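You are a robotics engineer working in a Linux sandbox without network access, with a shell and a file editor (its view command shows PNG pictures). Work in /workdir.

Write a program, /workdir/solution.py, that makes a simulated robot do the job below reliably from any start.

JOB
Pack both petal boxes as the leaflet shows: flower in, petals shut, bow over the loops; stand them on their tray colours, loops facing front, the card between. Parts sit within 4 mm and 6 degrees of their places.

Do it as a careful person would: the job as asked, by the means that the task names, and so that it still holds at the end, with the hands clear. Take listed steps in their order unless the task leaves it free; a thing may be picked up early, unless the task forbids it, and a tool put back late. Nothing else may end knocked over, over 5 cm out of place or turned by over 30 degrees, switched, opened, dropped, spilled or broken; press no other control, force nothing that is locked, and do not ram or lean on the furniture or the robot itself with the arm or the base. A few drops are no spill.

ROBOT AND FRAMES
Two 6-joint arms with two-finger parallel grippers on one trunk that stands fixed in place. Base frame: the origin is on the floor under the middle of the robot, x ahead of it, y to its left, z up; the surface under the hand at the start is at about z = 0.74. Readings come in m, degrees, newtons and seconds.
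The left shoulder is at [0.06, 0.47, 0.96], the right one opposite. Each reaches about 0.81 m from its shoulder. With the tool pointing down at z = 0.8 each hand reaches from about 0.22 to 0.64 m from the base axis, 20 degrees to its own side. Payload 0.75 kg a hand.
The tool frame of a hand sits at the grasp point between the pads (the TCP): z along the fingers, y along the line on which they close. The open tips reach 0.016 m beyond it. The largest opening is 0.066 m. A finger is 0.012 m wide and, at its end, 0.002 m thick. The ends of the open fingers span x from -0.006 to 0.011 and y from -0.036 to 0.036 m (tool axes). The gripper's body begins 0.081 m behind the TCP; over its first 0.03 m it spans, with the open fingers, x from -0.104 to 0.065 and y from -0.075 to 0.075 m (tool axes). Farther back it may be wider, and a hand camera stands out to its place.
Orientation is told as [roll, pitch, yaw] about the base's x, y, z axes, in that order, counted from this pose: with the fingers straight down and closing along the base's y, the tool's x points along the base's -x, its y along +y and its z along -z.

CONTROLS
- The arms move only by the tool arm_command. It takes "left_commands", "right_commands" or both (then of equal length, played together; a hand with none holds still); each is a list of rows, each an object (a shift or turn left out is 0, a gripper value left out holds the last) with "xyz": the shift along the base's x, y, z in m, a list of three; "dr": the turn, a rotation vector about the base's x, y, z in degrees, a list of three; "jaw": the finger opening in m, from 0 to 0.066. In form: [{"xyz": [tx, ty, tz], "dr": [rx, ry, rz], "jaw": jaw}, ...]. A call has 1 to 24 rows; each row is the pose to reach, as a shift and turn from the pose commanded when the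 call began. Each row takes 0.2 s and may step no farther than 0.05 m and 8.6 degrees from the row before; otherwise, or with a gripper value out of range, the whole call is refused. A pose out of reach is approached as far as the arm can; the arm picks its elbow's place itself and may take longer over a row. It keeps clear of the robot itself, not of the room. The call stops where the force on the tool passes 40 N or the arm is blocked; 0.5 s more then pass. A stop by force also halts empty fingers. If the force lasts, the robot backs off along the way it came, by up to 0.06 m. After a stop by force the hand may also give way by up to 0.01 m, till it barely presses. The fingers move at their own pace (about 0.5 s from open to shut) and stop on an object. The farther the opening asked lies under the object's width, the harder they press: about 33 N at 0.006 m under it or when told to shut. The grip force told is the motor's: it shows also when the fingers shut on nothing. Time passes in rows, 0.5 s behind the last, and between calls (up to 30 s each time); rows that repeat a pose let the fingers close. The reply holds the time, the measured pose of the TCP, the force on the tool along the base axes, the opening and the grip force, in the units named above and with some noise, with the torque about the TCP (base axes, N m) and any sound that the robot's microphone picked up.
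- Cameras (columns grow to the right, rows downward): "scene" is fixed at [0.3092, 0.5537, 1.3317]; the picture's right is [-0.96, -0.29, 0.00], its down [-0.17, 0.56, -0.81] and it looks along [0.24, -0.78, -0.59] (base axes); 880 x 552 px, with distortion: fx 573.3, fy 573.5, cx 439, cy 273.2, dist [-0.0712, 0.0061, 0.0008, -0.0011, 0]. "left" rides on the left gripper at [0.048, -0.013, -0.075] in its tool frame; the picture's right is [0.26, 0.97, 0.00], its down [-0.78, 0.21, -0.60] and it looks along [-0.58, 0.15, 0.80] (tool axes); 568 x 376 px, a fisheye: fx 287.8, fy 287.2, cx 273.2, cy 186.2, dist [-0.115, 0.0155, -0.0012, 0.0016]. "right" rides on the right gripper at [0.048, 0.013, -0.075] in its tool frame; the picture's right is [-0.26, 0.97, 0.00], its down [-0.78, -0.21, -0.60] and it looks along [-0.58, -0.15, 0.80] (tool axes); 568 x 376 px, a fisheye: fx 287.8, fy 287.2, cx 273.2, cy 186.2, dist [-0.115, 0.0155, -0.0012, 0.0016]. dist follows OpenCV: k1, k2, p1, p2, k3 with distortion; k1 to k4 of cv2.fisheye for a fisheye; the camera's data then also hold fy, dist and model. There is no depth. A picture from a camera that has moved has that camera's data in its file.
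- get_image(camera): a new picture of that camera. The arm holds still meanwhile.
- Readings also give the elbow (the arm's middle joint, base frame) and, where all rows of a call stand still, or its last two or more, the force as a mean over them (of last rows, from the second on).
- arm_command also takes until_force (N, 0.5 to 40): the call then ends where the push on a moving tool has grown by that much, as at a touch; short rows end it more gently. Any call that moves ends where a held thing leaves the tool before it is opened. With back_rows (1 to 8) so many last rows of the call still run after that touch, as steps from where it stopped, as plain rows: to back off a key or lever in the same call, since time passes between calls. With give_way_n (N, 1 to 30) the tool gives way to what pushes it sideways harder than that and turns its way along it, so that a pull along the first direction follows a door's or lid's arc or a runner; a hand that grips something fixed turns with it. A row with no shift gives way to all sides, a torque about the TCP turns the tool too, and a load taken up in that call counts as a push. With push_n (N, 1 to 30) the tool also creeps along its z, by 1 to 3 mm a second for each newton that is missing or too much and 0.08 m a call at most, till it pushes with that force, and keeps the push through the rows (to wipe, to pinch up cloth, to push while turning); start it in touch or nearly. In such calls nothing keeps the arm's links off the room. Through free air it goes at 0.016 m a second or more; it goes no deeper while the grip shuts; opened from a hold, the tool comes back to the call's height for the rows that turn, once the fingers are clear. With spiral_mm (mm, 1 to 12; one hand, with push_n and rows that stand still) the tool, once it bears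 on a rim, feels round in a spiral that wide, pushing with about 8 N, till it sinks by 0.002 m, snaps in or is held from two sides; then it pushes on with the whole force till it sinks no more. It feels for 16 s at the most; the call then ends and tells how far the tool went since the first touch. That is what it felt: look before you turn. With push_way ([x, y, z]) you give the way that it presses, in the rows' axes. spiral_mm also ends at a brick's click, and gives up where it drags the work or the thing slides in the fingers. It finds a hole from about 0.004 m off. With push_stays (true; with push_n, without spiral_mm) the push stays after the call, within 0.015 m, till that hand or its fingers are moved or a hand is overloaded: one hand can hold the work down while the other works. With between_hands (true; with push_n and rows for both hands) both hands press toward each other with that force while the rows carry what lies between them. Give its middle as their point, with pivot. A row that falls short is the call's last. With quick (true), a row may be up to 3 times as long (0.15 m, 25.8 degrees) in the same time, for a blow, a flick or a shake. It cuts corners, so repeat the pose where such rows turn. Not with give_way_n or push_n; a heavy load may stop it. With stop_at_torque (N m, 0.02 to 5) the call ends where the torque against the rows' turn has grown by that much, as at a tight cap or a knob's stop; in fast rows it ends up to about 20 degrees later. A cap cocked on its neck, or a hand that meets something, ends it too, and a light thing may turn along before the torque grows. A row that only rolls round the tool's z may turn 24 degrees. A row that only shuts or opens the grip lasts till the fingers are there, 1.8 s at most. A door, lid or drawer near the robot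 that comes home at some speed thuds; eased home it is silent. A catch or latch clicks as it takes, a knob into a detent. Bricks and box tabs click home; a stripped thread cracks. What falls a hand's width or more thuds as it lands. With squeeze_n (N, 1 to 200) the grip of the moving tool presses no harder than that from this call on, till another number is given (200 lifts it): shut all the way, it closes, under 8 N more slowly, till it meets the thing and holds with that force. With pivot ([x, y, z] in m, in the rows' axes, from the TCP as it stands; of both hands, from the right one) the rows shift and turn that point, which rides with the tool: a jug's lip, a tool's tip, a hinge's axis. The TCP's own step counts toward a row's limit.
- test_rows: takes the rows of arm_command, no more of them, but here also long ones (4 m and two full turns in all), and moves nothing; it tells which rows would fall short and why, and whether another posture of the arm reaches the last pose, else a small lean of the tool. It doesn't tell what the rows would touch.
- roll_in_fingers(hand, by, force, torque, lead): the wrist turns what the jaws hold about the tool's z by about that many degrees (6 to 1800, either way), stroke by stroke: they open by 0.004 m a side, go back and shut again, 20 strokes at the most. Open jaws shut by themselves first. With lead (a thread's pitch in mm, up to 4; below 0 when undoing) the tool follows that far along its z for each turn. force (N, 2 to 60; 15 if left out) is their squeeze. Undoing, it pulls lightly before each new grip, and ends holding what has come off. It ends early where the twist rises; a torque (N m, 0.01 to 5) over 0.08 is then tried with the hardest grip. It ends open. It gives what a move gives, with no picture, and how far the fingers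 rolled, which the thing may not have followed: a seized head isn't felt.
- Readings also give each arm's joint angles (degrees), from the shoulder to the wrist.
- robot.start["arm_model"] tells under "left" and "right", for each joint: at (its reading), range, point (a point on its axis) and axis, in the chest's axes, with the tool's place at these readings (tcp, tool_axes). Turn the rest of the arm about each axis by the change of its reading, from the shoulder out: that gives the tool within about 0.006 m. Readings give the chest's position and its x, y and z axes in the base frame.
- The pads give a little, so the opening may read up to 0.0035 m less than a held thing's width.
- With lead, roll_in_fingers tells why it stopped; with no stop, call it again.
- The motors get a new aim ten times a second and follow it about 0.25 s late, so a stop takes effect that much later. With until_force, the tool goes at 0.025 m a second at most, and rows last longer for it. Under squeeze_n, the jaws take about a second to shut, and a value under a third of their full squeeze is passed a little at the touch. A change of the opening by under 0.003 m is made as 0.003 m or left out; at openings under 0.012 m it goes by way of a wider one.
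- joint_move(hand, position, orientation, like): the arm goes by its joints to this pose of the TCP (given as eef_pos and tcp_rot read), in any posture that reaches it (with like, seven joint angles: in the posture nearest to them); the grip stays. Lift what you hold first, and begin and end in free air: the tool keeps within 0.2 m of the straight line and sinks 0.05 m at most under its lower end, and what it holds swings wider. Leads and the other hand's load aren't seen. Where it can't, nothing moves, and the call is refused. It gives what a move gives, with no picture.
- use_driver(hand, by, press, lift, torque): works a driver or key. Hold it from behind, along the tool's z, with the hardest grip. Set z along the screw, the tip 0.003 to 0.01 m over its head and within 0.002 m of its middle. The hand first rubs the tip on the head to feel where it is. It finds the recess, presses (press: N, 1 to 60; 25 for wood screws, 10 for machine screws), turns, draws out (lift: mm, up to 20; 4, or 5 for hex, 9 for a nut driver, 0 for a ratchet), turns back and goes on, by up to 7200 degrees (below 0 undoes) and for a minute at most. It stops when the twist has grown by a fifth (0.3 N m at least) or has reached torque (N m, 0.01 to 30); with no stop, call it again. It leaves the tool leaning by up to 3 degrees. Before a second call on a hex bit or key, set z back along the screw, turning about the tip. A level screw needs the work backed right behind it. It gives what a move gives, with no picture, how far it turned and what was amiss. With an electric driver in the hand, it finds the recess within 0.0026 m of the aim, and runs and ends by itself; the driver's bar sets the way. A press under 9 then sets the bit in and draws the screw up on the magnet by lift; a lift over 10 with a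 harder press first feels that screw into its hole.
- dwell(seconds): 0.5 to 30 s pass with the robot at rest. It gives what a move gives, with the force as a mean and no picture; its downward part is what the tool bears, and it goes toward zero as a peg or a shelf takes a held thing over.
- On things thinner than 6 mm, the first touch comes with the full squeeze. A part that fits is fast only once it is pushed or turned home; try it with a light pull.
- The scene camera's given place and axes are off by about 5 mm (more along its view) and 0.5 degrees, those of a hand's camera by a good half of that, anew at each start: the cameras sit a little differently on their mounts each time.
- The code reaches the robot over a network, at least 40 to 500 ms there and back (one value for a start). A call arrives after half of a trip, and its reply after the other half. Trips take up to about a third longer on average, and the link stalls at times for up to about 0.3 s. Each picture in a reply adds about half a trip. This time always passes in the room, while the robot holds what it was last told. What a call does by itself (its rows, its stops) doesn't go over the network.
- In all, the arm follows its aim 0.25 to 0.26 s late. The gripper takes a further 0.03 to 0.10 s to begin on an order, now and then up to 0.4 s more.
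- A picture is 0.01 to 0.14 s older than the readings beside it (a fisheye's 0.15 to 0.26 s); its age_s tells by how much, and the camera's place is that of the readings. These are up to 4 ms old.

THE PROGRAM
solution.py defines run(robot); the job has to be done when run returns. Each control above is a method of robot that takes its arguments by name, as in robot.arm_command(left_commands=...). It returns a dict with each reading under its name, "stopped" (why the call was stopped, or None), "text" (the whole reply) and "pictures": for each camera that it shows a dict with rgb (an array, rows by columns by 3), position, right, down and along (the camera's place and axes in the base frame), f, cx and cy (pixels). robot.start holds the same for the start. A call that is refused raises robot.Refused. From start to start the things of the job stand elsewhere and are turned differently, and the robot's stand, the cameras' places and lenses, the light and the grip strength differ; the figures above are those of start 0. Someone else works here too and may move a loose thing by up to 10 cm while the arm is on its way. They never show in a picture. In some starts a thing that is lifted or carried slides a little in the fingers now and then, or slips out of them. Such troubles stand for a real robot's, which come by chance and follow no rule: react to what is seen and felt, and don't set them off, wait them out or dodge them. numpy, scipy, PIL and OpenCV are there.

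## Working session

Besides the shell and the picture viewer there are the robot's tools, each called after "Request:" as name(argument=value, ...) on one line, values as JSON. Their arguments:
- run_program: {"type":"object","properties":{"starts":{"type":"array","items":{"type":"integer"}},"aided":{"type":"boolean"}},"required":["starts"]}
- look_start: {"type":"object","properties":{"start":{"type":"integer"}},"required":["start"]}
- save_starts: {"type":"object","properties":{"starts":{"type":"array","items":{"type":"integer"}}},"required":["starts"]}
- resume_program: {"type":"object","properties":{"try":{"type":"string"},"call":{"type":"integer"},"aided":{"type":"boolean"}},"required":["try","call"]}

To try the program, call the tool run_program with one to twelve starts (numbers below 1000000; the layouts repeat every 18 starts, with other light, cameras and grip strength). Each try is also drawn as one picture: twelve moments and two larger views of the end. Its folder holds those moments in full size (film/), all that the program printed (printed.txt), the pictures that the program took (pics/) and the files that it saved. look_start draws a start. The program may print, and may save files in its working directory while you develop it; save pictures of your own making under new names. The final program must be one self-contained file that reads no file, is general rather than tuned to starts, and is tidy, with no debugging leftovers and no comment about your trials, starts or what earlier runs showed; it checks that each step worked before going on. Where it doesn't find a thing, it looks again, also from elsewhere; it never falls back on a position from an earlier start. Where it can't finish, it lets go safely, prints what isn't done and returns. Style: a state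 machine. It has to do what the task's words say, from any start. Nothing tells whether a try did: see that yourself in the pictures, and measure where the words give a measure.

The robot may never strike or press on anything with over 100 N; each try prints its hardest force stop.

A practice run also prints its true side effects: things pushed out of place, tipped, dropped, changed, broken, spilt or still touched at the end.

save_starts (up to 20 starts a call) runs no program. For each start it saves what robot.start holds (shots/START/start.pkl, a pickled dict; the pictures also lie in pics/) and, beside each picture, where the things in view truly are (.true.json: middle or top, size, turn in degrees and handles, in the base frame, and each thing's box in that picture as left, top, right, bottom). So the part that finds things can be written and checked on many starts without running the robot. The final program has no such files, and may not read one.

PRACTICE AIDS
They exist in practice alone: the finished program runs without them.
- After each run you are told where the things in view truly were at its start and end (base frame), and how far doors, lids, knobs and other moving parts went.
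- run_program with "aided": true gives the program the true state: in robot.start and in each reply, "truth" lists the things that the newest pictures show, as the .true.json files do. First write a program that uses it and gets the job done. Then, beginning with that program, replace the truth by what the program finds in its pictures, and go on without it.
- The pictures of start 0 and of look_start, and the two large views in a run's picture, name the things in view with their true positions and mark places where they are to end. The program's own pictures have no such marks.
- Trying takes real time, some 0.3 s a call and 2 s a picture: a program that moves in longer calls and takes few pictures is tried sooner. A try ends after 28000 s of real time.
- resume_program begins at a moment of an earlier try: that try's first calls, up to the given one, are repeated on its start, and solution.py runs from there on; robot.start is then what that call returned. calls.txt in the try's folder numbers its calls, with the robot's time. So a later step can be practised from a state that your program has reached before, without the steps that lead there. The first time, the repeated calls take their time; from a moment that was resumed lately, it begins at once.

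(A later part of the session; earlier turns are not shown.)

```bash
cd /workdir && ls && ls src dev runs | head -120 && cat src/a_core.py
```

```text
dev
mk.sh
pics
runs
shots
solution.py
src
start0
tmp
dev:
e1.py
e15.py
e16.py
e17.py
e19.py
e2.py
e20.py
e21.py
e22.py
e23.py
e24.py
e25.py
e3.py
e4.py
e5.py
e6.py
e7.py
e8.py
e9.py
fitbox.py
geo.py
kin.py
lib.py
sheet.py
vis.py
x.py

runs:
002_start0
003_start0
004_start0
005_start0
006_start0
007_start0
008_start0
009_start0
010_start4
011_start0
012_start0
013_start0
014_start0
014_start5
014_start7
015_start9
016_start9
017_start9
018_start9
019_start9
020_start9
021_start9
022_start9
023_start9
024_start9
025_start10
025_start11
025_start16
025_start6

src:
a_core.py
b_vision.py
import cv2
import numpy as np
from scipy.interpolate import CubicSpline, PchipInterpolator

# Lengths are in m and angles in degrees unless a name or a comment says otherwise.
TABLE = 0.74
UP = np.array([0.0, 0.0, 1.0])
SIDE = {"left": -1, "right": 1}
OTHER = {"left": "right", "right": "left"}
OPEN = 0.066


class Trouble(Exception):
    """A step did not come out as it should."""


# ---------------------------------------------------------------- geometry

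def turn(vector):
    return cv2.Rodrigues(np.radians(np.asarray(vector, float)))[0]


def turn_of(R):
    sine = np.array([R[2, 1] - R[1, 2], R[0, 2] - R[2, 0], R[1, 0] - R[0, 1]]) / 2
    size, cosine = np.linalg.norm(sine), (np.trace(R) - 1) / 2
    if size < 1e-7:
        return np.degrees(cv2.Rodrigues(R)[0].ravel())
    return sine / size * np.degrees(np.arctan2(size, cosine))


def Rz(angle):
    c, s = np.cos(np.radians(angle)), np.sin(np.radians(angle))
    return np.array([[c, -s, 0], [s, c, 0], [0, 0, 1]])


def Ry(angle):
    c, s = np.cos(np.radians(angle)), np.sin(np.radians(angle))
    return np.array([[c, 0, s], [0, 1, 0], [-s, 0, c]])


def wrap(angle, period=360):
    return (angle + period / 2) % period - period / 2


def heading(vector):
    return np.degrees(np.arctan2(vector[1], vector[0]))


def squared(M):
    u, _, v = np.linalg.svd(M)
    return u @ v


DOWN = np.diag([-1.0, 1.0, -1.0])


def from_rpy(rpy):
    return Rz(rpy[2]) @ Ry(rpy[1]) @ turn([rpy[0], 0, 0]) @ DOWN


def to_rpy(R):
    M = R @ DOWN
    return np.degrees([np.arctan2(M[2, 1], M[2, 2]), -np.arcsin(np.clip(M[2, 0], -1, 1)),
                       np.arctan2(M[1, 0], M[0, 0])])


def pointing(toward, tilt, roll=0.0):
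    """Tool axes with the fingers leaning by tilt toward a heading; at roll 0 the camera is underneath."""
    return Rz(toward) @ Ry(-tilt) @ Rz(roll) @ DOWN


# ---------------------------------------------------------------- the arms

UPPER_ARM, ELBOW_BEND, FOREARM, HAND = 0.3059, 11.31, 0.3, 0.2
JOINT_LOW = np.array([-170, -100, 22, -170, -102, -172])
JOINT_HIGH = np.array([170, 68, 172, 170, 122, 172])
TIP = np.array([0.0037, 0.0, 0.016])    # middle of the fingers' ends, tool frame


def shoulder(hand):
    return np.array([0.06, -0.47 * SIDE[hand], 0.96])


def links(hand, q):
    """Elbow, wrist and the tool's axes."""
    s = SIDE[hand]
    base = Rz(s * q[0])
    fore = base @ Ry(q[1] + q[2])
    elbow = shoulder(hand) + UPPER_ARM * (base @ Ry(q[1] + ELBOW_BEND))[:, 2]
    return elbow, elbow + FOREARM * fore[:, 2], fore @ Rz(s * q[3]) @ Ry(q[4]) @ Rz(s * q[5])


def forward(hand, q):
    _, wrist, R = links(hand, q)
    return wrist + HAND * R[:, 2], R


def postures(hand, p, R):
    """The joint angles, for both ways of the wrist, that put the tool at this pose."""
    s = SIDE[hand]
    w = p - HAND * R[:, 2] - shoulder(hand)
    d = np.linalg.norm(w)
    if not 0.05 < d < UPPER_ARM + FOREARM:
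        return []
    bend = np.degrees(np.arccos((d * d - UPPER_ARM ** 2 - FOREARM ** 2) / (2 * UPPER_ARM * FOREARM)))
    lean = np.degrees(np.arccos(w[2] / d) - np.arccos((d * d + UPPER_ARM ** 2 - FOREARM ** 2) / (2 * UPPER_ARM * d)))
    M = (Rz(heading(w)) @ Ry(lean + bend)).T @ R
    a, b, c = heading(M[:, 2]), np.degrees(np.arccos(np.clip(M[2, 2], -1, 1))), heading([-M[2, 0], M[2, 1]])
    arm = [s * heading(w), lean - ELBOW_BEND, bend + ELBOW_BEND]
    return [np.array(arm + [s * a, b, s * c]), np.array(arm + [wrap(s * a + 180), -b, wrap(s * c + 180)])]


def nearest_posture(hand, p, R, near):
    found = [near + wrap(q - near) for q in postures(hand, p, R)]
    return min(found, key=lambda q: np.abs(q - near).sum()) if found else None


def within_limits(q):
    return q is not None and bool(np.all(q > JOINT_LOW) and np.all(q < JOINT_HIGH))


def between(start, end, step, angle_step):
    """Poses along a straight line, without the first."""
    spin = turn_of(end[1] @ start[1].T)
    n = max(1, int(np.ceil(max(np.linalg.norm(end[0] - start[0]) / step, np.linalg.norm(spin) / angle_step))))
    return [(start[0] + (end[0] - start[0]) * i / n, turn(spin * i / n) @ start[1]) for i in range(1, n + 1)]


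class Arm:
    """One arm, with a model of its joints' sag and friction that learns from every free move."""

    def __init__(self, hand, reading):
        self.hand = hand
        self.offset = np.zeros(6)          # true joint angles less the readings
        self.learnt = np.zeros((2, 6))     # extra lag of each joint, going down and going up
        self.read(reading)
        self.command = self.read_pose

    def read(self, reading):
        hand = self.hand
        self.read_pose = np.array(reading[hand + "_eef_pos"]), from_rpy(reading[hand + "_tcp_rot"])
        told = np.delete(reading[hand + "_joint angles"], 2)
        q = nearest_posture(hand, *self.read_pose, told)
        self.q = q if q is not None and np.abs(q - told).max() < 0.5 else told
        self.width = reading[hand + "_gripper_width"]
        self.force = np.array(reading[hand + "_wrist_force"])

    @property
    def pose(self):
        return forward(self.hand, self.q + self.offset)

    def lag(self, q, way):
        """How far each joint stays from its command while it moves in this way (-1 to 1)."""
        s = SIDE[self.hand]
        elbow, wrist, R = links(self.hand, q)
        out, fore = Rz(s * q[0])[:, 0], (wrist - elbow) / FOREARM
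        at_elbow = out @ (0.39 * fore + 0.09 * R[:, 2])
        at_shoulder = at_elbow + 2 * out @ (elbow - shoulder(self.hand))
        weight = np.cross(R[:, 2], -UP)
        pitch_axis = R @ Rz(-s * q[5])[:, 1]
        sag = np.array([0, 1.48 * at_shoulder, 1.27 * at_elbow, 0.65 * s * fore @ weight, 0.3 * pitch_axis @ weight, 0])
        friction = np.array([0.16, 0.17 + 0.87 * abs(at_shoulder), 0.48, 0.17, 0.2, 0.18])
        return sag - friction * way + self.learnt[0] * (1 - way) / 2 + self.learnt[1] * (1 + way) / 2

    def joint_path(self, poses, q=None):
        """True joint angles along the poses, or None where the arm cannot follow them."""
        q = self.q + self.offset if q is None else q
        path = []
        for p, R in poses:
            nxt = nearest_posture(self.hand, p, R, q)
            if not within_limits(nxt) or np.abs(nxt - q).max() > 35:
                return None
            path.append(nxt)
            q = nxt
        return path

    def commands(self, path):
        """The poses to command so that the joints run along the path, and the way in which each ends."""
        last, way, out = self.q, np.zeros(6), []
        for true in path:
            q = true - self.offset
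            if np.abs(q - last).max() > 1e-6:
                way = np.tanh((q - last) / 0.04)
            out.append(forward(self.hand, q - self.lag(q, way)))
            last = q
        return out, way

    def learn(self, goal, way):
        miss = self.q + self.offset - goal
        if np.abs(miss).max() < 2.5:
            for side, moved in enumerate((way < -0.7, way > 0.7)):
                self.learnt[side] += 0.35 * np.clip(miss, -0.6, 0.6) * moved


class Arms:
    """Moves both arms by true poses."""

    def __init__(self, robot):
        self.robot = robot
        self.arm = {hand: Arm(hand, robot.start) for hand in SIDE}

    def __getitem__(self, hand):
        return self.arm[hand]

    def take(self, reply):
        for arm in self.arm.values():
            arm.read(reply)
        return reply

    def play(self, plans, free=True, **options):
        """Run rows of (true joint angles, jaw) for each hand; gives the reason for a stop, or None."""
        rows, ways = {}, {}
        for hand, plan in plans.items():
            poses, ways[hand] = self[hand].commands([q for q, _ in plan])
            rows[hand], last = [], self[hand].command
            for pose, (_, jaw) in zip(poses, plan):
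                rows[hand] += [(*piece, jaw) for piece in between(last, pose, 0.048, 8.3)]
                last = pose
        count = max(len(r) for r in rows.values())
        for first in range(0, count, 24):
            call, ends = {}, {}
            for hand, poses in rows.items():
                piece = (poses + poses[-1:] * count)[first:min(first + 24, count)]
                p0, R0 = self[hand].command
                call[hand + "_commands"] = [
                    {"xyz": (p - p0).tolist(), "dr": turn_of(R @ R0.T).tolist(), **({} if jaw is None else {"jaw": float(jaw)})}
                    for p, R, jaw in piece]
                ends[hand] = piece[-1][:2]
            reply = self.take(self.robot.arm_command(**call, **options))
            stop = reply["stopped"] or next((key for key in reply if "out of reach" in key), None)
            for hand in rows:
                self[hand].command = self[hand].read_pose if stop else ends[hand]
            if stop:
                return stop
        if free:
            for hand, plan in plans.items():
                self[hand].learn(plan[-1][0], ways[hand])
        return None

    def plan(self, hand, waypoints, step=0.03, angle_step=6.0):
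        """Rows along straight lines through waypoints (position, axes) or (position, axes, jaw)."""
        poses, jaws, last = [], [], self[hand].pose
        for point in waypoints:
            line = between(last, point[:2], step, angle_step)
            poses += line
            jaws += [point[2] if len(point) > 2 else None] * len(line)
            last = point[:2]
        path = self[hand].joint_path(poses)
        if path is None:
            raise Trouble(f"the {hand} arm cannot follow a path")
        return list(zip(path, jaws))

    def move(self, hand, *waypoints, step=0.03, **options):
        return self.play({hand: self.plan(hand, waypoints, step)}, **options)

    def settle(self, goals, within=0.0008, tries=3):
        """Correct small misses of the poses {hand: (position, axes)}."""
        for _ in range(tries):
            off = {hand: goal for hand, goal in goals.items() if np.linalg.norm(self[hand].pose[0] - goal[0]) > within}
            if not off:
                return
            self.play({hand: self.plan(hand, [goal]) * 2 for hand, goal in off.items()})

    def jaw(self, hand, width, rows=1, **options):
        self.take(self.robot.arm_command(**{hand + "_commands": [{"jaw": float(width)}] * rows}, **options))
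        return self[hand].width

    def jump(self, hand, q):
        """Go by the joints to these true angles."""
        arm = self[hand]
        told = q - arm.offset
        p, R = forward(hand, told)
        reply = self.take(self.robot.joint_move(hand=hand, position=p.tolist(), orientation=to_rpy(R).tolist(),
                                                like=np.insert(told, 2, 0.0).tolist()))
        arm.command = arm.read_pose if reply["stopped"] else (p, R)
        return reply["stopped"]
```

```bash
cd /workdir && cat src/b_vision.py
```

```text
# ---------------------------------------------------------------- pictures

# Colours as (log red/green, log blue/green), counted from those of the table's wood.
HUES = {"wood": (0, 0), "green": (-0.36, 0.17), "pink": (0.01, 0.39), "green felt": (-0.65, 0), "pink felt": (0.5, 0.57),
        "peony": (0, 0.77), "rose": (-0.12, -0.3), "bow": (-1.0, -0.28), "grey": (-0.18, 0.3)}
HUE_INDEX = {name: i for i, name in enumerate(HUES)}
HAND_CAMERA = {
    "left": (np.array([0.0481, -0.0127, -0.0748]),
             squared([[0.2561, -0.7755, -0.5771], [0.9667, 0.2056, 0.1527], [0, -0.5969, 0.8023]])),
    "right": (np.array([0.0481, 0.0127, -0.0748]),
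              squared([[-0.2561, -0.7755, -0.5771], [0.9667, -0.2056, -0.1527], [0, -0.5969, 0.8023]]))}


def sample(image, uv):
    uv = np.clip(uv, -100, 5000).astype(np.float32)
    return cv2.remap(image, uv[..., 0], uv[..., 1], cv2.INTER_LINEAR, borderMode=cv2.BORDER_CONSTANT, borderValue=0)


class Lens:
    def __init__(self, picture):
        self.fisheye = picture["model"] == "fisheye"
        self.f = np.array([picture["f"], picture["fy"]])
        self.centre = np.array([picture["cx"], picture["cy"]])
        self.dist = picture["dist"]
        height, width = picture["rgb"].shape[:2]
        self.grid = self.rays(np.stack(np.meshgrid(np.arange(width), np.arange(height)), -1)).astype(np.float32)

    def _spread(self, t):
        d, t2 = self.dist, t * t
        return 1 + t2 * (d[0] + t2 * (d[1] + t2 * (d[2] + t2 * d[3])))

    def _warp(self, x, y):
        d, r2 = self.dist, x * x + y * y
        k = 1 + r2 * (d[0] + r2 * (d[1] + r2 * d[4]))
        return np.stack([x * k + 2 * d[2] * x * y + d[3] * (r2 + 2 * x * x),
                         y * k + d[2] * (r2 + 2 * y * y) + 2 * d[3] * x * y], -1)

    def project(self, points, pose):
        X = (points - pose[0]) @ pose[1]
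        if self.fisheye:
            r = np.hypot(X[..., 0], X[..., 1]) + 1e-12
            t = np.arctan2(r, X[..., 2])
            return X[..., :2] * (t * self._spread(t) / r)[..., None] * self.f + self.centre
        flat = np.clip(X[..., :2] / np.maximum(X[..., 2:], 1e-3), -1.5, 1.5)
        return self._warp(flat[..., 0], flat[..., 1]) * self.f + self.centre

    def rays(self, uv):
        seen = (np.asarray(uv, float) - self.centre) / self.f
        if self.fisheye:
            t = bent = np.linalg.norm(seen, axis=-1, keepdims=True) + 1e-12
            for _ in range(12):
                t = bent / self._spread(t)
            return np.concatenate([seen / bent * np.sin(t), np.cos(t)], -1)
        flat = seen
        for _ in range(8):
            flat = flat + seen - self._warp(flat[..., 0], flat[..., 1])
        rays = np.concatenate([flat, np.ones_like(flat[..., :1])], -1)
        return rays / np.linalg.norm(rays, axis=-1, keepdims=True)


def on_level(pose, rays, z=TABLE):
    """Where the rays of a camera meet a level plane."""
    d = rays @ pose[1].T
    return pose[0] + d * ((z - pose[0][2]) / np.minimum(d[..., 2], -1e-3))[..., None]


class View:
    """A picture whose pixels are sorted by colour."""

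    def __init__(self, camera, picture, lens, arm=None, wood=None):
        self.camera, self.lens = camera, lens
        self.q, self.width = (arm.q, arm.width) if arm else (None, None)
        self.told = np.array(picture["position"]), squared(np.transpose([picture[k] for k in ("right", "down", "along")]))
        self.rgb = cv2.GaussianBlur(picture["rgb"].astype(np.float32), (0, 0), 0.7)
        log = np.log(self.rgb + 4)
        colour = np.stack([log[..., 0] - log[..., 1], log[..., 2] - log[..., 1], log[..., 1]], -1)
        X, few = on_level(self.told, lens.grid[::4, ::4]), colour[::4, ::4]
        table = ((X[..., 0] > 0.22) & (X[..., 0] < 0.68) & (np.abs(X[..., 1]) < 0.6) & (few[..., 2] > 4)
                 & (few[..., 0] > 0.08) & (few[..., 1] < -0.24) & (few[..., 1] > -0.55))
        self.wood = np.median(few[table], 0) if table.sum() > 300 or wood is None else wood
        self.hue, self.light = colour[..., :2] - self.wood[:2], colour[..., 2] - self.wood[2]
        self.kind = ((self.hue[:, :, None] - np.float32(list(HUES.values()))) ** 2).sum(-1).argmin(-1)
        pale = np.isin(self.kind, [HUE_INDEX[name] for name in ("grey", "pink", "green")])
        self.dark = (self.light < -0.62) & pale | (self.light < -1.2) & (self.kind != HUE_INDEX["bow"]) | (self.light < -2)

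    def mask(self, *names):
        return np.isin(self.kind, [HUE_INDEX[name] for name in names]) & ~self.dark

    def refine(self, points, normals):
        """Move edge points to where the colour is halfway between its two sides."""
        colours = sample(self.rgb, points[:, None] + normals[:, None] * np.linspace(-2.5, 2.5, 11)[:, None])
        change = colours[:, :1] - colours[:, -1:]
        share = np.clip(((colours - colours[:, -1:]) * change).sum(-1) / ((change * change).sum(-1) + 1e-6), 0, 1)
        return points + normals * ((share[:, 1:] + share[:, :-1]).sum(1) / 4 - 2.5)[:, None]

    def normals(self, points, tangents, pose):
        uv = self.lens.project(points, pose)
        along = self.lens.project(points + 0.01 * tangents, pose) - uv
        return uv, along[:, ::-1] * [1, -1] / (np.linalg.norm(along, axis=1, keepdims=True) + 1e-12)

    def draw(self, quads, pose, zoom=1):
        image = np.zeros(np.multiply(self.dark.shape, zoom), np.uint8)
        for quad in np.round((self.lens.project(quads, pose) * zoom + (zoom - 1) / 2) * 8).astype(np.int32):
            cv2.fillConvexPoly(image, quad, 255, 8, 3)
        return image

    def match(self, shape, pose, mask, reach, hidden=None):
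        """Pair the outline of a shape with edges of the mask, up to reach pixels away.

        Gives the indices of the shape's points, the edge points, the normals, and how many points are in sight.
        """
        quads, points, tangents = shape
        uv, n = self.normals(points, tangents, pose)
        filled = sample(self.draw(quads, pose, 2), (uv[:, None] + n[:, None] * np.array([-2.2, -0.9, 0.9, 2.2])[:, None]) * 2 + 0.5) > 128
        outward, inward = (filled == [1, 1, 0, 0]).all(1), (filled == [0, 0, 1, 1]).all(1)
        n[inward] *= -1
        index = np.nonzero(outward | inward)[0]
        if not len(index):
            return index, uv[:0], n[:0], 0
        uv, n, k = uv[index], n[index], np.arange(-reach - 3, reach + 4.0)
        line = uv[:, None] + n[:, None] * k[:, None]
        inside = sample(mask.astype(np.float32), line)
        clear = sample((~self.dark if hidden is None else ~self.dark & ~hidden).astype(np.float32), line)
        span = len(k) - 6
        clear = np.min([clear[:, i:i + span] for i in range(7)], 0) > 0.7
        step = clear * sum(inside[:, i:i + span] - inside[:, i + 4:i + 4 + span] for i in range(3)) / 3
        best = (step - 0.3 * np.abs(k[3:-3]) / reach).argmax(1)
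        good = step[np.arange(len(best)), best] > 0.6
        edge = self.refine(uv + n * k[3:-3][best][:, None], n)
        return index[good], edge[good], n[good], int((good | clear[:, reach]).sum())


# ---------------------------------------------------------------- shapes: (quads, edge points, their tangents)

def strip(a, b, across=0):
    """The surface between two polylines."""
    a, b = np.asarray(a, float), np.asarray(b, float)
    points = [(a[:-1] + a[1:]) / 2, (b[:-1] + b[1:]) / 2] + [a + (b - a) * (i + 0.5) / across for i in range(across)]
    tangents = [a[1:] - a[:-1], b[1:] - b[:-1]] + [b - a] * across
    return np.stack([a[:-1], a[1:], b[1:], b[:-1]], 1), np.vstack(points), np.vstack(tangents)


def joined(shapes):
    return tuple(np.concatenate(part) for part in zip(*shapes))


def placed(shape, R, p):
    return shape[0] @ R.T + p, shape[1] @ R.T + p, shape[2] @ R.T


def outline(corners, per_side):
    corners = np.asarray(corners, float)
    t = np.linspace(0, len(corners), len(corners) * per_side + 1)
    return np.stack([np.interp(t, np.arange(len(corners) + 1), np.append(c, c[0])) for c in corners.T], 1)


def rectangle(half_x, half_y, z, per_side=6):
    return outline([[half_x, half_y, z], [-half_x, half_y, z], [-half_x, -half_y, z], [half_x, -half_y, z]], per_side)


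def petal_shape(height, knots, inward, half_width):
    """A shut petal from its profile in mm; x runs inward from the crease and z up."""
    t = np.linspace(0, 1, 17)
    edge = np.c_[CubicSpline(knots, inward)(t), PchipInterpolator(knots, half_width)(t), t * height] / 1000
    return strip(edge, edge * [1, -1, 1], 5)


CIRCLE = np.array([[0, np.sin(t), np.cos(t)] for t in np.linspace(0, 2 * np.pi, 25)])
CREASE = np.array([0.028, 0, 0.0007])
RING, RING_RADIUS = np.array([0.0265, 0, 0.0701]), 0.0139
SIDE_PETAL = petal_shape(51.8, [0, 0.15, 0.3, 0.45, 0.6, 0.75, 0.88, 0.96, 1], [0, 0, 0.3, 1, 2.6, 5.5, 9.9, 14, 16.7],
                         [26.6, 26.1, 25.7, 24.8, 23.3, 20.1, 15.4, 9.7, 5.5])
LOOP_PETAL = joined([petal_shape(62.9, [0, 0.15, 0.3, 0.45, 0.6, 0.75, 0.88, 1], [0, -0.8, -0.5, 0.8, 4, 10, 18.4, 28.9],
                                 [26.5, 26.5, 26.1, 24.7, 21.5, 16, 9.6, 4]),
                     strip(RING + CIRCLE * RING_RADIUS, RING + CIRCLE * 0.0073)])
BOX_FLOOR = (rectangle(0.028, 0.028, 0.0007, 1)[None, :4], np.zeros((0, 3)), np.zeros((0, 3)))


def petal_frame(k, angle):
    """Axes and origin of a petal in its box; petals 0 and 2, on the box's x, carry the loops."""
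    return Rz(90 * k) @ Ry(angle) @ np.diag([-1.0, 1, 1]), Rz(90 * k) @ CREASE


def box_shape(v):
    """v: x, y, yaw, z and the four petals' angles."""
    petals = [placed(SIDE_PETAL if k % 2 else LOOP_PETAL, *petal_frame(k, v[4 + k])) for k in range(4)]
    return placed(joined(petals + [BOX_FLOOR]), Rz(v[2]), np.array([v[0], v[1], v[3]]))


def make_bow():
    slot, collar = (0.00285, 0.01525), (0.00825, 0.0205)
    rings = [rectangle(*size, z) for size, z in ((slot, 0), (slot, BOW_HEIGHT), (collar, BOW_HEIGHT), (collar, 0))]
    parts = [strip(rings[i - 1], rings[i]) for i in range(4)]
    out = (1 - CIRCLE[::2, 2:]) / 2
    rise = UP * (0.0065 + 0.0058 * CIRCLE[::2, 1:2] * (0.55 + 0.75 * out))
    near, far = (np.array(a) + out * (np.array(b) - a) + rise
                 for a, b in (([0.009, 0.002, 0], [0.0265, 0.009, 0]), ([0.0055, 0.008, 0], [0.0195, 0.0205, 0])))
    parts += [strip(near * [i, j, 1], far * [i, j, 1], 3) for i in (-1, 1) for j in (-1, 1)]
    knots = [strip(CIRCLE[::3, [2, 1, 0]] * 0.0038 + [x, 0, 0.006], np.tile([x, 0, 0.006], (9, 1))) for x in (-0.008, 0.008)]
    return joined(parts + knots)


BOW_HEIGHT = 0.012
BOW = make_bow()
POCKET_AT, POCKET_HALF, POCKET_FLOOR, POCKET_RIM, TRAY_TOP = 0.09, 0.0297, 0.006, 0.0165, 0.018


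def panel(corners, per_side=6):
    ring = outline(corners, per_side)
    return np.array([corners], float), (ring[1:] + ring[:-1]) / 2, ring[1:] - ring[:-1]


def pocket_shape(v, end, eye):
    """v: the tray's x, y, yaw; as much of the felt at one end of it (-1 or 1) as shows from the eye."""
    middle = np.array([v[0], v[1], TABLE]) + Rz(v[2])[:, 0] * end * POCKET_AT
    eye = Rz(-v[2]) @ (eye - middle)
    rim = eye[:2] + (np.array([[-POCKET_HALF], [POCKET_HALF]]) - eye[:2]) * (eye[2] - POCKET_FLOOR) / (eye[2] - POCKET_RIM)
    (x0, y0), (x1, y1) = np.clip(rim, -POCKET_HALF, POCKET_HALF)
    return placed(panel([[x, y, POCKET_FLOOR] for x, y in ((x0, y0), (x1, y0), (x1, y1), (x0, y1))], 10), Rz(v[2]), middle)


def bow_shape(v):
    """v: x, y, yaw, z; the slot runs along the bow's y."""
    return placed(BOW, Rz(v[2]), np.array([v[0], v[1], v[3]]))


# ---------------------------------------------------------------- the fingers, seen by their own camera

def finger_edges(width):
    """Points on the outlines of both fingers, their tangents, and a point inside the finger for each."""
    lines = (([8.79, 0, 15.9], [-1.34, 0, 15.88], np.linspace(0.25, 0.75, 5)),
             ([-1.34, 0, 15.88], [-22.31, 5.33, -48], np.linspace(0.06, 0.6, 16)),
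             ([9.07, 1.86, 14.13], [20.41, 23.05, -39.5], np.linspace(0.06, 0.7, 16)))
    side = np.array([0, width / 2, 0])
    points = np.vstack([a + np.subtract(b, a) * t[:, None] for a, b, t in lines]) / 1000 + side
    tangents = np.vstack([np.tile(np.subtract(b, a), (len(t), 1)) for a, b, t in lines]) / 1000
    inner = np.tile(side + [0.004, 0.005, -0.008], (len(points), 1))
    return [np.vstack([part, part * [1, -1, 1]]) for part in (points, tangents, inner)]


def mounted(hand, mount):
    return HAND_CAMERA[hand][0] + mount[:3], turn(mount[3:]) @ HAND_CAMERA[hand][1]


def find_mount(view):
    """How the camera sits on its hand, from the outline of the open fingers."""
    spread = np.array([0.003] * 3 + [0.25] * 3)
    points, tangents, inner = finger_edges(view.width)
    z = np.zeros(6)
    for reach in (25, 20, 12, 8, 5, 3, 3):
        pose = mounted(view.camera, z * spread)
        uv, n = view.normals(points, tangents, pose)
        n *= np.sign(((uv - view.lens.project(inner, pose)) * n).sum(1))[:, None]
        k = np.arange(-reach - 2, reach + 3.0)
        red = sample(view.rgb[..., 0], uv[:, None] + n[:, None] * k[:, None])
        rise = (red[:, 4:] + red[:, 3:-1] - red[:, 1:-3] - red[:, :-4]) / 2 * (red[:, :-4] < 95)
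        good = rise.max(1) > 30
        edge = view.refine(uv + n * k[2:-2][rise.argmax(1)][:, None], n)

        def misses(z):
            return ((view.lens.project(points, mounted(view.camera, z * spread)) - edge) * n).sum(1)[good]
        r = misses(z)
        J = np.transpose([(misses(z + 1e-3 * e) - r) / 1e-3 for e in np.eye(6)])
        w = 1 / (max(reach / 3, 0.7) ** 2 + r * r)
        z = z - np.linalg.solve((J.T * w) @ J + np.eye(6), (J.T * w) @ r + z)
    return z * spread, int((np.abs(r) < 0.7).sum())


# ---------------------------------------------------------------- what is known of the arms and the things

class World:
    """A Kalman filter over the cameras' and joints' errors and the things' places, fed with outlines."""

    WOBBLE = [0.0006] * 3 + [0.15] * 3     # what a hand's pose differs by from picture to picture

    def __init__(self):
        self.at, self.x, self.P = {}, np.zeros(0), np.zeros((0, 0))
        self.put("wobble", np.zeros(6), self.WOBBLE)
        self.put("scene", np.zeros(6), [0.005] * 3 + [0.5] * 3)
        for hand in SIDE:
            self.put(hand, np.zeros(6), [0.8, 0.7, 0.7, 1.8, 1.8, 1.8])
            self.put(hand + " mount", np.zeros(6), [0.003] * 3 + [0.3] * 3)

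    def __getitem__(self, name):
        return self.x[self.at[name]].copy()

    def __contains__(self, name):
        return name in self.at

    def put(self, name, value, spread):
        if name not in self.at:
            self.at[name] = np.arange(len(value)) + len(self.x)
            self.x, self.P = np.pad(self.x, (0, len(value))), np.pad(self.P, (0, len(value)))
        i = self.at[name]
        self.x[i] = value
        self.P[i], self.P[:, i] = 0, 0
        self.P[i, i] = np.square(spread)

    def loosen(self, name, spread):
        i = self.at[name]
        self.P[i, i] += np.square(spread)

    def spread(self, name):
        return np.sqrt(np.diag(self.P)[self.at[name]])

    def camera(self, view, x=None):
        x = self.x if x is None else x
        if view.camera == "scene":
            error = x[self.at["scene"]]
            return view.told[0] + error[:3], turn(error[3:]) @ view.told[1]
        p, R = forward(view.camera, view.q + x[self.at[view.camera]])
        wobble = x[self.at["wobble"]]
        p, R = p + wobble[:3], turn(wobble[3:]) @ R
        at, axes = mounted(view.camera, x[self.at[view.camera + " mount"]])
        return p + R @ at, R @ axes

    def fit(self, view, parts, reaches=(10, 6, 4, 3, 3)):
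        """Fit parts (name, shape of its values, matcher) to a view; gives the new state and each part's score."""
        self.put("wobble", np.zeros(6), self.WOBBLE)
        lens_names = ["scene"] if view.camera == "scene" else ["wobble", view.camera, view.camera + " mount"]
        lens_index = np.concatenate([self.at[name] for name in lens_names])
        index = np.unique(np.concatenate([lens_index] + [self.at[name] for name, _, _ in parts]))
        scale = np.sqrt(np.diag(self.P))[index]
        prior = np.linalg.inv(self.P[np.ix_(index, index)] / np.outer(scale, scale) + 1e-9 * np.eye(len(index)))
        x = self.x.copy()
        for reach in reaches:
            pose = self.camera(view, x)
            nudged = {i: x + 1e-3 * s * (np.arange(len(x)) == i) for i, s in zip(index, scale)}
            poses = {i: self.camera(view, nudged[i]) for i in lens_index}
            rs, Js, scores = [], [], []
            for name, shape_of, matcher in parts:
                shape = shape_of(x[self.at[name]])
                which, edge, normals, in_sight = matcher(view, shape, pose, reach)
                points = shape[1][which]
                uv = view.lens.project(points, pose)
                J = np.zeros((len(which), len(index)))
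                for column, i in enumerate(index):
                    if i in poses:
                        J[:, column] = ((view.lens.project(points, poses[i]) - uv) * normals).sum(1) / 1e-3
                    elif i in self.at[name]:
                        moved = shape_of(nudged[i][self.at[name]])[1][which]
                        J[:, column] = ((view.lens.project(moved, pose) - uv) * normals).sum(1) / 1e-3
                rs.append(((uv - edge) * normals).sum(1))
                Js.append(J)
                scores.append((int((np.abs(rs[-1]) < 1.3).sum()), in_sight))
            r, J = np.concatenate(rs), np.vstack(Js)
            now, step, soft = (x - self.x)[index] / scale, np.zeros(len(index)), max(0.6, reach / 6)
            for _ in range(5):
                w = 1 / (9 * (soft ** 2 + (r + J @ step) ** 2))
                information = (J.T * w) @ J + prior
                step = -np.linalg.solve(information, (J.T * w) @ r + prior @ now)
            x[index] += step * scale
        change = (x - self.x)[index] / scale
        gain = (self.P[:, index] / scale) @ prior
        P = self.P - gain @ (np.linalg.inv(prior) - np.linalg.inv(information)) @ gain.T
        return self.x + gain @ change, (P + P.T) / 2, scores, float(change @ prior @ change)


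def by_colour(*names, hidden=None):
    return lambda view, shape, pose, reach: view.match(shape, pose, view.mask(*names), reach, hidden)
```

```bash
cd /workdir && cat dev/x.py && cat mk.sh && cat tmp/pre.py && cat dev/sheet.py
```

```text
# ---- experiment helpers
import pickle
np.set_printoptions(precision=2,suppress=True,linewidth=200)
LOG=[]; TRUTH={}
def _truth(r):
    for t in r.get('truth',[]) or []:
        n=t['name']
        if n=='ribbon bow':
            ks=[k for k in TRUTH if k.startswith('bow')]; d=[np.linalg.norm(np.array(TRUTH[k]['centre'])-t['centre']) for k in ks]
            n=ks[int(np.argmin(d))] if len(ks)==2 or (d and min(d)<0.01) else 'bow%d'%len(ks)
        TRUTH[n]=t
class Spy:
    def __init__(s,robot):
        s.r=robot; s.start=robot.start; s.Refused=robot.Refused; s.last=robot.start; s.n=0; _truth(robot.start)
        LOG.append(('start',{k:v for k,v in robot.start.items() if k!='text'}))
    def __getattr__(s,name):
        f=getattr(s.r,name)
        def call(**kw):
            r=f(**kw); s.n+=1; _truth(r)
            if name=='get_image': LOG.append(('pic',kw['camera'],'c%d'%s.n,r['pictures'][kw['camera']],{k:v for k,v in s.last.items() if k not in('pictures','text','truth')},dict(TRUTH)))
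            elif 'left_eef_pos' in r:
                s.last=r; LOG.append(('move',{k:v for k,v in r.items() if k not in('pictures','text')},name,kw))
                extra={k:v for k,v in r.items() if k not in s.start and 'allow a turn' not in k and 'mean force' not in k and k!='truth'}
                if extra or r['stopped']: print('  call',s.n,'stopped',r['stopped'],extra)
            return r
        return call
def save(): pickle.dump(LOG,open('log.pkl','wb'))
def petals(col):
    x=TRUTH[col+' favour box']; out=[None]*4
    for n in ('left','right','front loop','back loop'):
        t=TRUTH.get(f'{col} box {n} petal')
        if t: out[int(round((heading(np.subtract(t['pivot'],x['centre']))-x['yaw'])/90))%4]=t['now']
    return out
def st(col,tag=''):
    x=TRUTH[col+' favour box']; print(tag,'box',x['centre'],x['yaw'],x['tilt'],'petals',petals(col))
def tbox(col):
    x=TRUTH[col+' favour box']; return np.r_[x['centre'][:2],x['yaw'],x['centre'][2],[72 if a is None else a for a in petals(col)]]
class X:
    def __init__(s,robot):
        s.robot=Spy(robot); s.arms=Arms(s.robot); s.w=World(); s.lens={}
    def view(s,cam,p=None):
        if p is None: p=s.robot.get_image(camera=cam)['pictures'][cam]
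        if cam not in s.lens: s.lens[cam]=Lens(p)
        return View(cam,p,s.lens[cam],s.arms.arm.get(cam))
    def mount(s,v):
        m,n=find_mount(v); s.w.put(v.camera+' mount',m,[.0006]*3+[.15]*3); print('mount',v.camera,m*[1e3,1e3,1e3,1,1,1],n)
    def fit(s,v,parts,reaches=(10,6,4,3,3)):
        s.w.x,s.w.P,sc,m=s.w.fit(v,parts,reaches)
        for h in SIDE: s.arms[h].offset=s.w[h]
        print('  fit',v.camera,sc,'%.0f'%m)
    def boxes(s,v,cols=('green','pink'),reaches=(10,6,4,3,3)): s.fit(v,[(c+' box',box_shape,by_colour(c)) for c in cols],reaches)
    def jump(s,h,p,R,flip=0):
        q=postures(h,np.array(p,float),R)[flip]; assert within_limits(q),q; return s.arms.jump(h,q)
def look_pose(h,target,R,dist,up=0.12):
    c,A=HAND_CAMERA[h]; d=A[:,2]-up*A[:,1]; return np.array(target)-R@(c+d/np.linalg.norm(d)*dist)
def at_tip(tip,R,side=0.): return np.asarray(tip,float)-R@(TIP+[0,side,0]),R
def bframe(v): return np.array([v[0],v[1],v[3]]),Rz(v[2])
def ppoint(u,H,th):
    a=np.radians(th); return np.array([28-u*np.cos(a)+H*np.sin(a),0,.7+u*np.sin(a)+H*np.cos(a)])/1000
def err(x,h,goal):
    p,R=x.arms[h].pose; return (p-goal[0])*1000,turn_of(R@goal[1].T)
def go(x,h,p,R,jaw=None,step=0.04,settle=False,**kw):
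    p=np.array(p,float); r=x.arms.move(h,(p,R,jaw),step=step,**kw)
    if settle: x.arms.settle({h:(p,R)})
    return r
def transit(x,h,p,R,flip=None):
    a=x.arms[h]; p=np.array(p,float)
    if flip is None and a.joint_path(between(a.pose,(p,R),.03,6)) is not None: return go(x,h,p,R)
    qs=[q for q in postures(h,p,R) if within_limits(q)]
    q=min(qs,key=lambda q:np.abs(q-a.q).sum()) if flip is None else postures(h,p,R)[flip]
    return x.arms.jump(h,q)
def calib(x,col,others=True):
    for h in SIDE: x.mount(x.view(h,x.robot.start['pictures'][h]))
    x.jump('left',[.3,.27,1.0],pointing(-30,0)); x.jump('right',[.3,-.27,1.0],pointing(30,0))
    for h in SIDE: x.robot.get_image(camera=h)
    for c in('green','pink'): x.w.put(c+' box',tbox(c),[.002,.002,1,1e-4,.3,.3,.3,.3])
    g=np.r_[x.w[col+' box'][:2],.76]
    for h,s in SIDE.items():
        base=heading(g-shoulder(h))
        for k,R in enumerate((pointing(base,0),pointing(base+s*45,35,s*90),pointing(base-s*30,10,-s*50))):
            transit(x,h,look_pose(h,g,R,.21),R); x.boxes(x.view(h),reaches=(30,25,20,14,10,6,4,3,3) if k==0 else (14,10,6,4,3,3))
        transit(x,h,[.3,-.3*s,1.0],pointing(30*s,0))
    print('off',x.w['left'],x.w['right'],(x.w[col+' box']-tbox(col))[:3]*[1e3,1e3,1])
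def dump(x,fn): pickle.dump((x.w.at,x.w.x,x.w.P,{h:(a.command,a.learnt) for h,a in x.arms.arm.items()},dict(TRUTH),x.robot.n),open(fn,'wb')); print('DUMP',fn,x.robot.n)
def undump(x,fn):
    x.w.at,x.w.x,x.w.P,A,T,n=pickle.load(open(fn,'rb'))
    for k,t in T.items(): TRUTH.setdefault(k,t)
    for k in('bow0','bow1'):
        if k in T: TRUTH[k]=T[k]
    for h in A: x.arms[h].command,x.arms[h].learnt=A[h]; x.arms[h].offset=x.w[h]
    x.robot.n=n
def run(robot):
    x=X(robot)
    try: main(x)
    finally: save()
def ttray():
    t=TRUTH['wooden favour tray']; return np.r_[t['centre'][:2],t['yaw']]
def tray_parts(x,v):
    eye=x.w.camera(v)[0]
    return [('tray',lambda t,e=e:pocket_shape(t,e,eye),by_colour(c+' felt')) for e,c in((-1,'green'),(1,'pink'))]
def pocket(t,col): return np.r_[t[:2],TABLE]+Rz(t[2])[:,0]*POCKET_AT*(1 if col=='pink' else -1)
def bestR(x,h,tip,Rs):
    def cost(R):
        qs=[q for q in postures(h,*at_tip(tip,R)) if within_limits(q)]
        return min([np.abs(q-x.arms[h].q).sum() for q in qs],default=1e9)
    return min(Rs,key=cost)
def tbow(near):
    t=min((t for k,t in TRUTH.items() if k.startswith('bow')),key=lambda t:np.linalg.norm(np.subtract(t['centre'][:2],near[:2])))
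    return np.r_[t['centre'][:2],t['yaw'],t['centre'][2]-.006,t['tilt']]
def tip_of(x,h): p,R=x.arms[h].pose; return p+R@TIP
def petal_r(z,th,loop=False):
    t=np.linspace(0,1,60)
    H,u=(62.9*t,CubicSpline([0,0.15,0.3,0.45,0.6,0.75,0.88,1],[0,-0.8,-0.5,0.8,4,10,18.4,28.9])(t)) if loop else (51.8*t,CubicSpline([0,0.15,0.3,0.45,0.6,0.75,0.88,0.96,1],[0,0,0.3,1,2.6,5.5,9.9,14,16.7])(t))
    P=np.array([ppoint(a,b,th) for a,b in zip(u,H)]); return np.interp(z,P[:,2],P[:,0])
#!/bin/bash
# ./mk.sh dev/eN.py -> experiment ; ./mk.sh -> final
cd /workdir
if [ -n "$1" ]; then cat src/a_core.py src/b_vision.py dev/x.py "$@" > solution.py; else cat src/*.py > solution.py; fi
python3 -c "import ast;ast.parse(open('solution.py').read())"
import sys; sys.path.insert(0,'/workdir/dev')
exec(open('/workdir/src/a_core.py').read()); exec(open('/workdir/src/b_vision.py').read()); exec(open('/workdir/dev/x.py').read())
import sys,cv2,pickle,numpy as np,glob
def sheet(ims,cols,fn='/workdir/tmp/s.png',scale=1.0):
    h=max(i.shape[0] for i in ims); w=max(i.shape[1] for i in ims)
    rows=(len(ims)+cols-1)//cols
    g=np.zeros((rows*h,cols*w,3),np.uint8)
    for k,i in enumerate(ims):
        g[k//cols*h:k//cols*h+i.shape[0],k%cols*w:k%cols*w+i.shape[1]]=i
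    if scale!=1: g=cv2.resize(g,None,fx=scale,fy=scale,interpolation=cv2.INTER_CUBIC if scale>1 else cv2.INTER_AREA)
    cv2.imwrite(fn,g)
def rundir(a):
    n,_,s=a.partition(':')
    return sorted(glob.glob(f'/workdir/runs/{int(n):03d}_start{s or "*"}'))[0]
if __name__=='__main__':
    L=[e for e in pickle.load(open(rundir(sys.argv[1])+'/log.pkl','rb')) if e[0]=='pic']
    idx=eval(sys.argv[2]); cols=int(sys.argv[3]); sc=float(sys.argv[4]) if len(sys.argv)>4 else 1
    ims=[]
    for i in idx:
        if i>=len(L): break
        im=np.ascontiguousarray(L[i][3]['rgb'][:,:,::-1])
        if im.shape[1]>600 and len(sys.argv)<=5: im=cv2.resize(im,(568,356),interpolation=cv2.INTER_AREA)
        if len(sys.argv)>5:
            x0,y0,x1,y1=eval(sys.argv[5]); im=np.ascontiguousarray(im[y0:y1,x0:x1])
        cv2.putText(im,f'{i} {L[i][2]}',(3,14),0,0.5,(0,255,255),1); ims.append(im)
    sheet(ims,cols,scale=sc); print(len(L))
```

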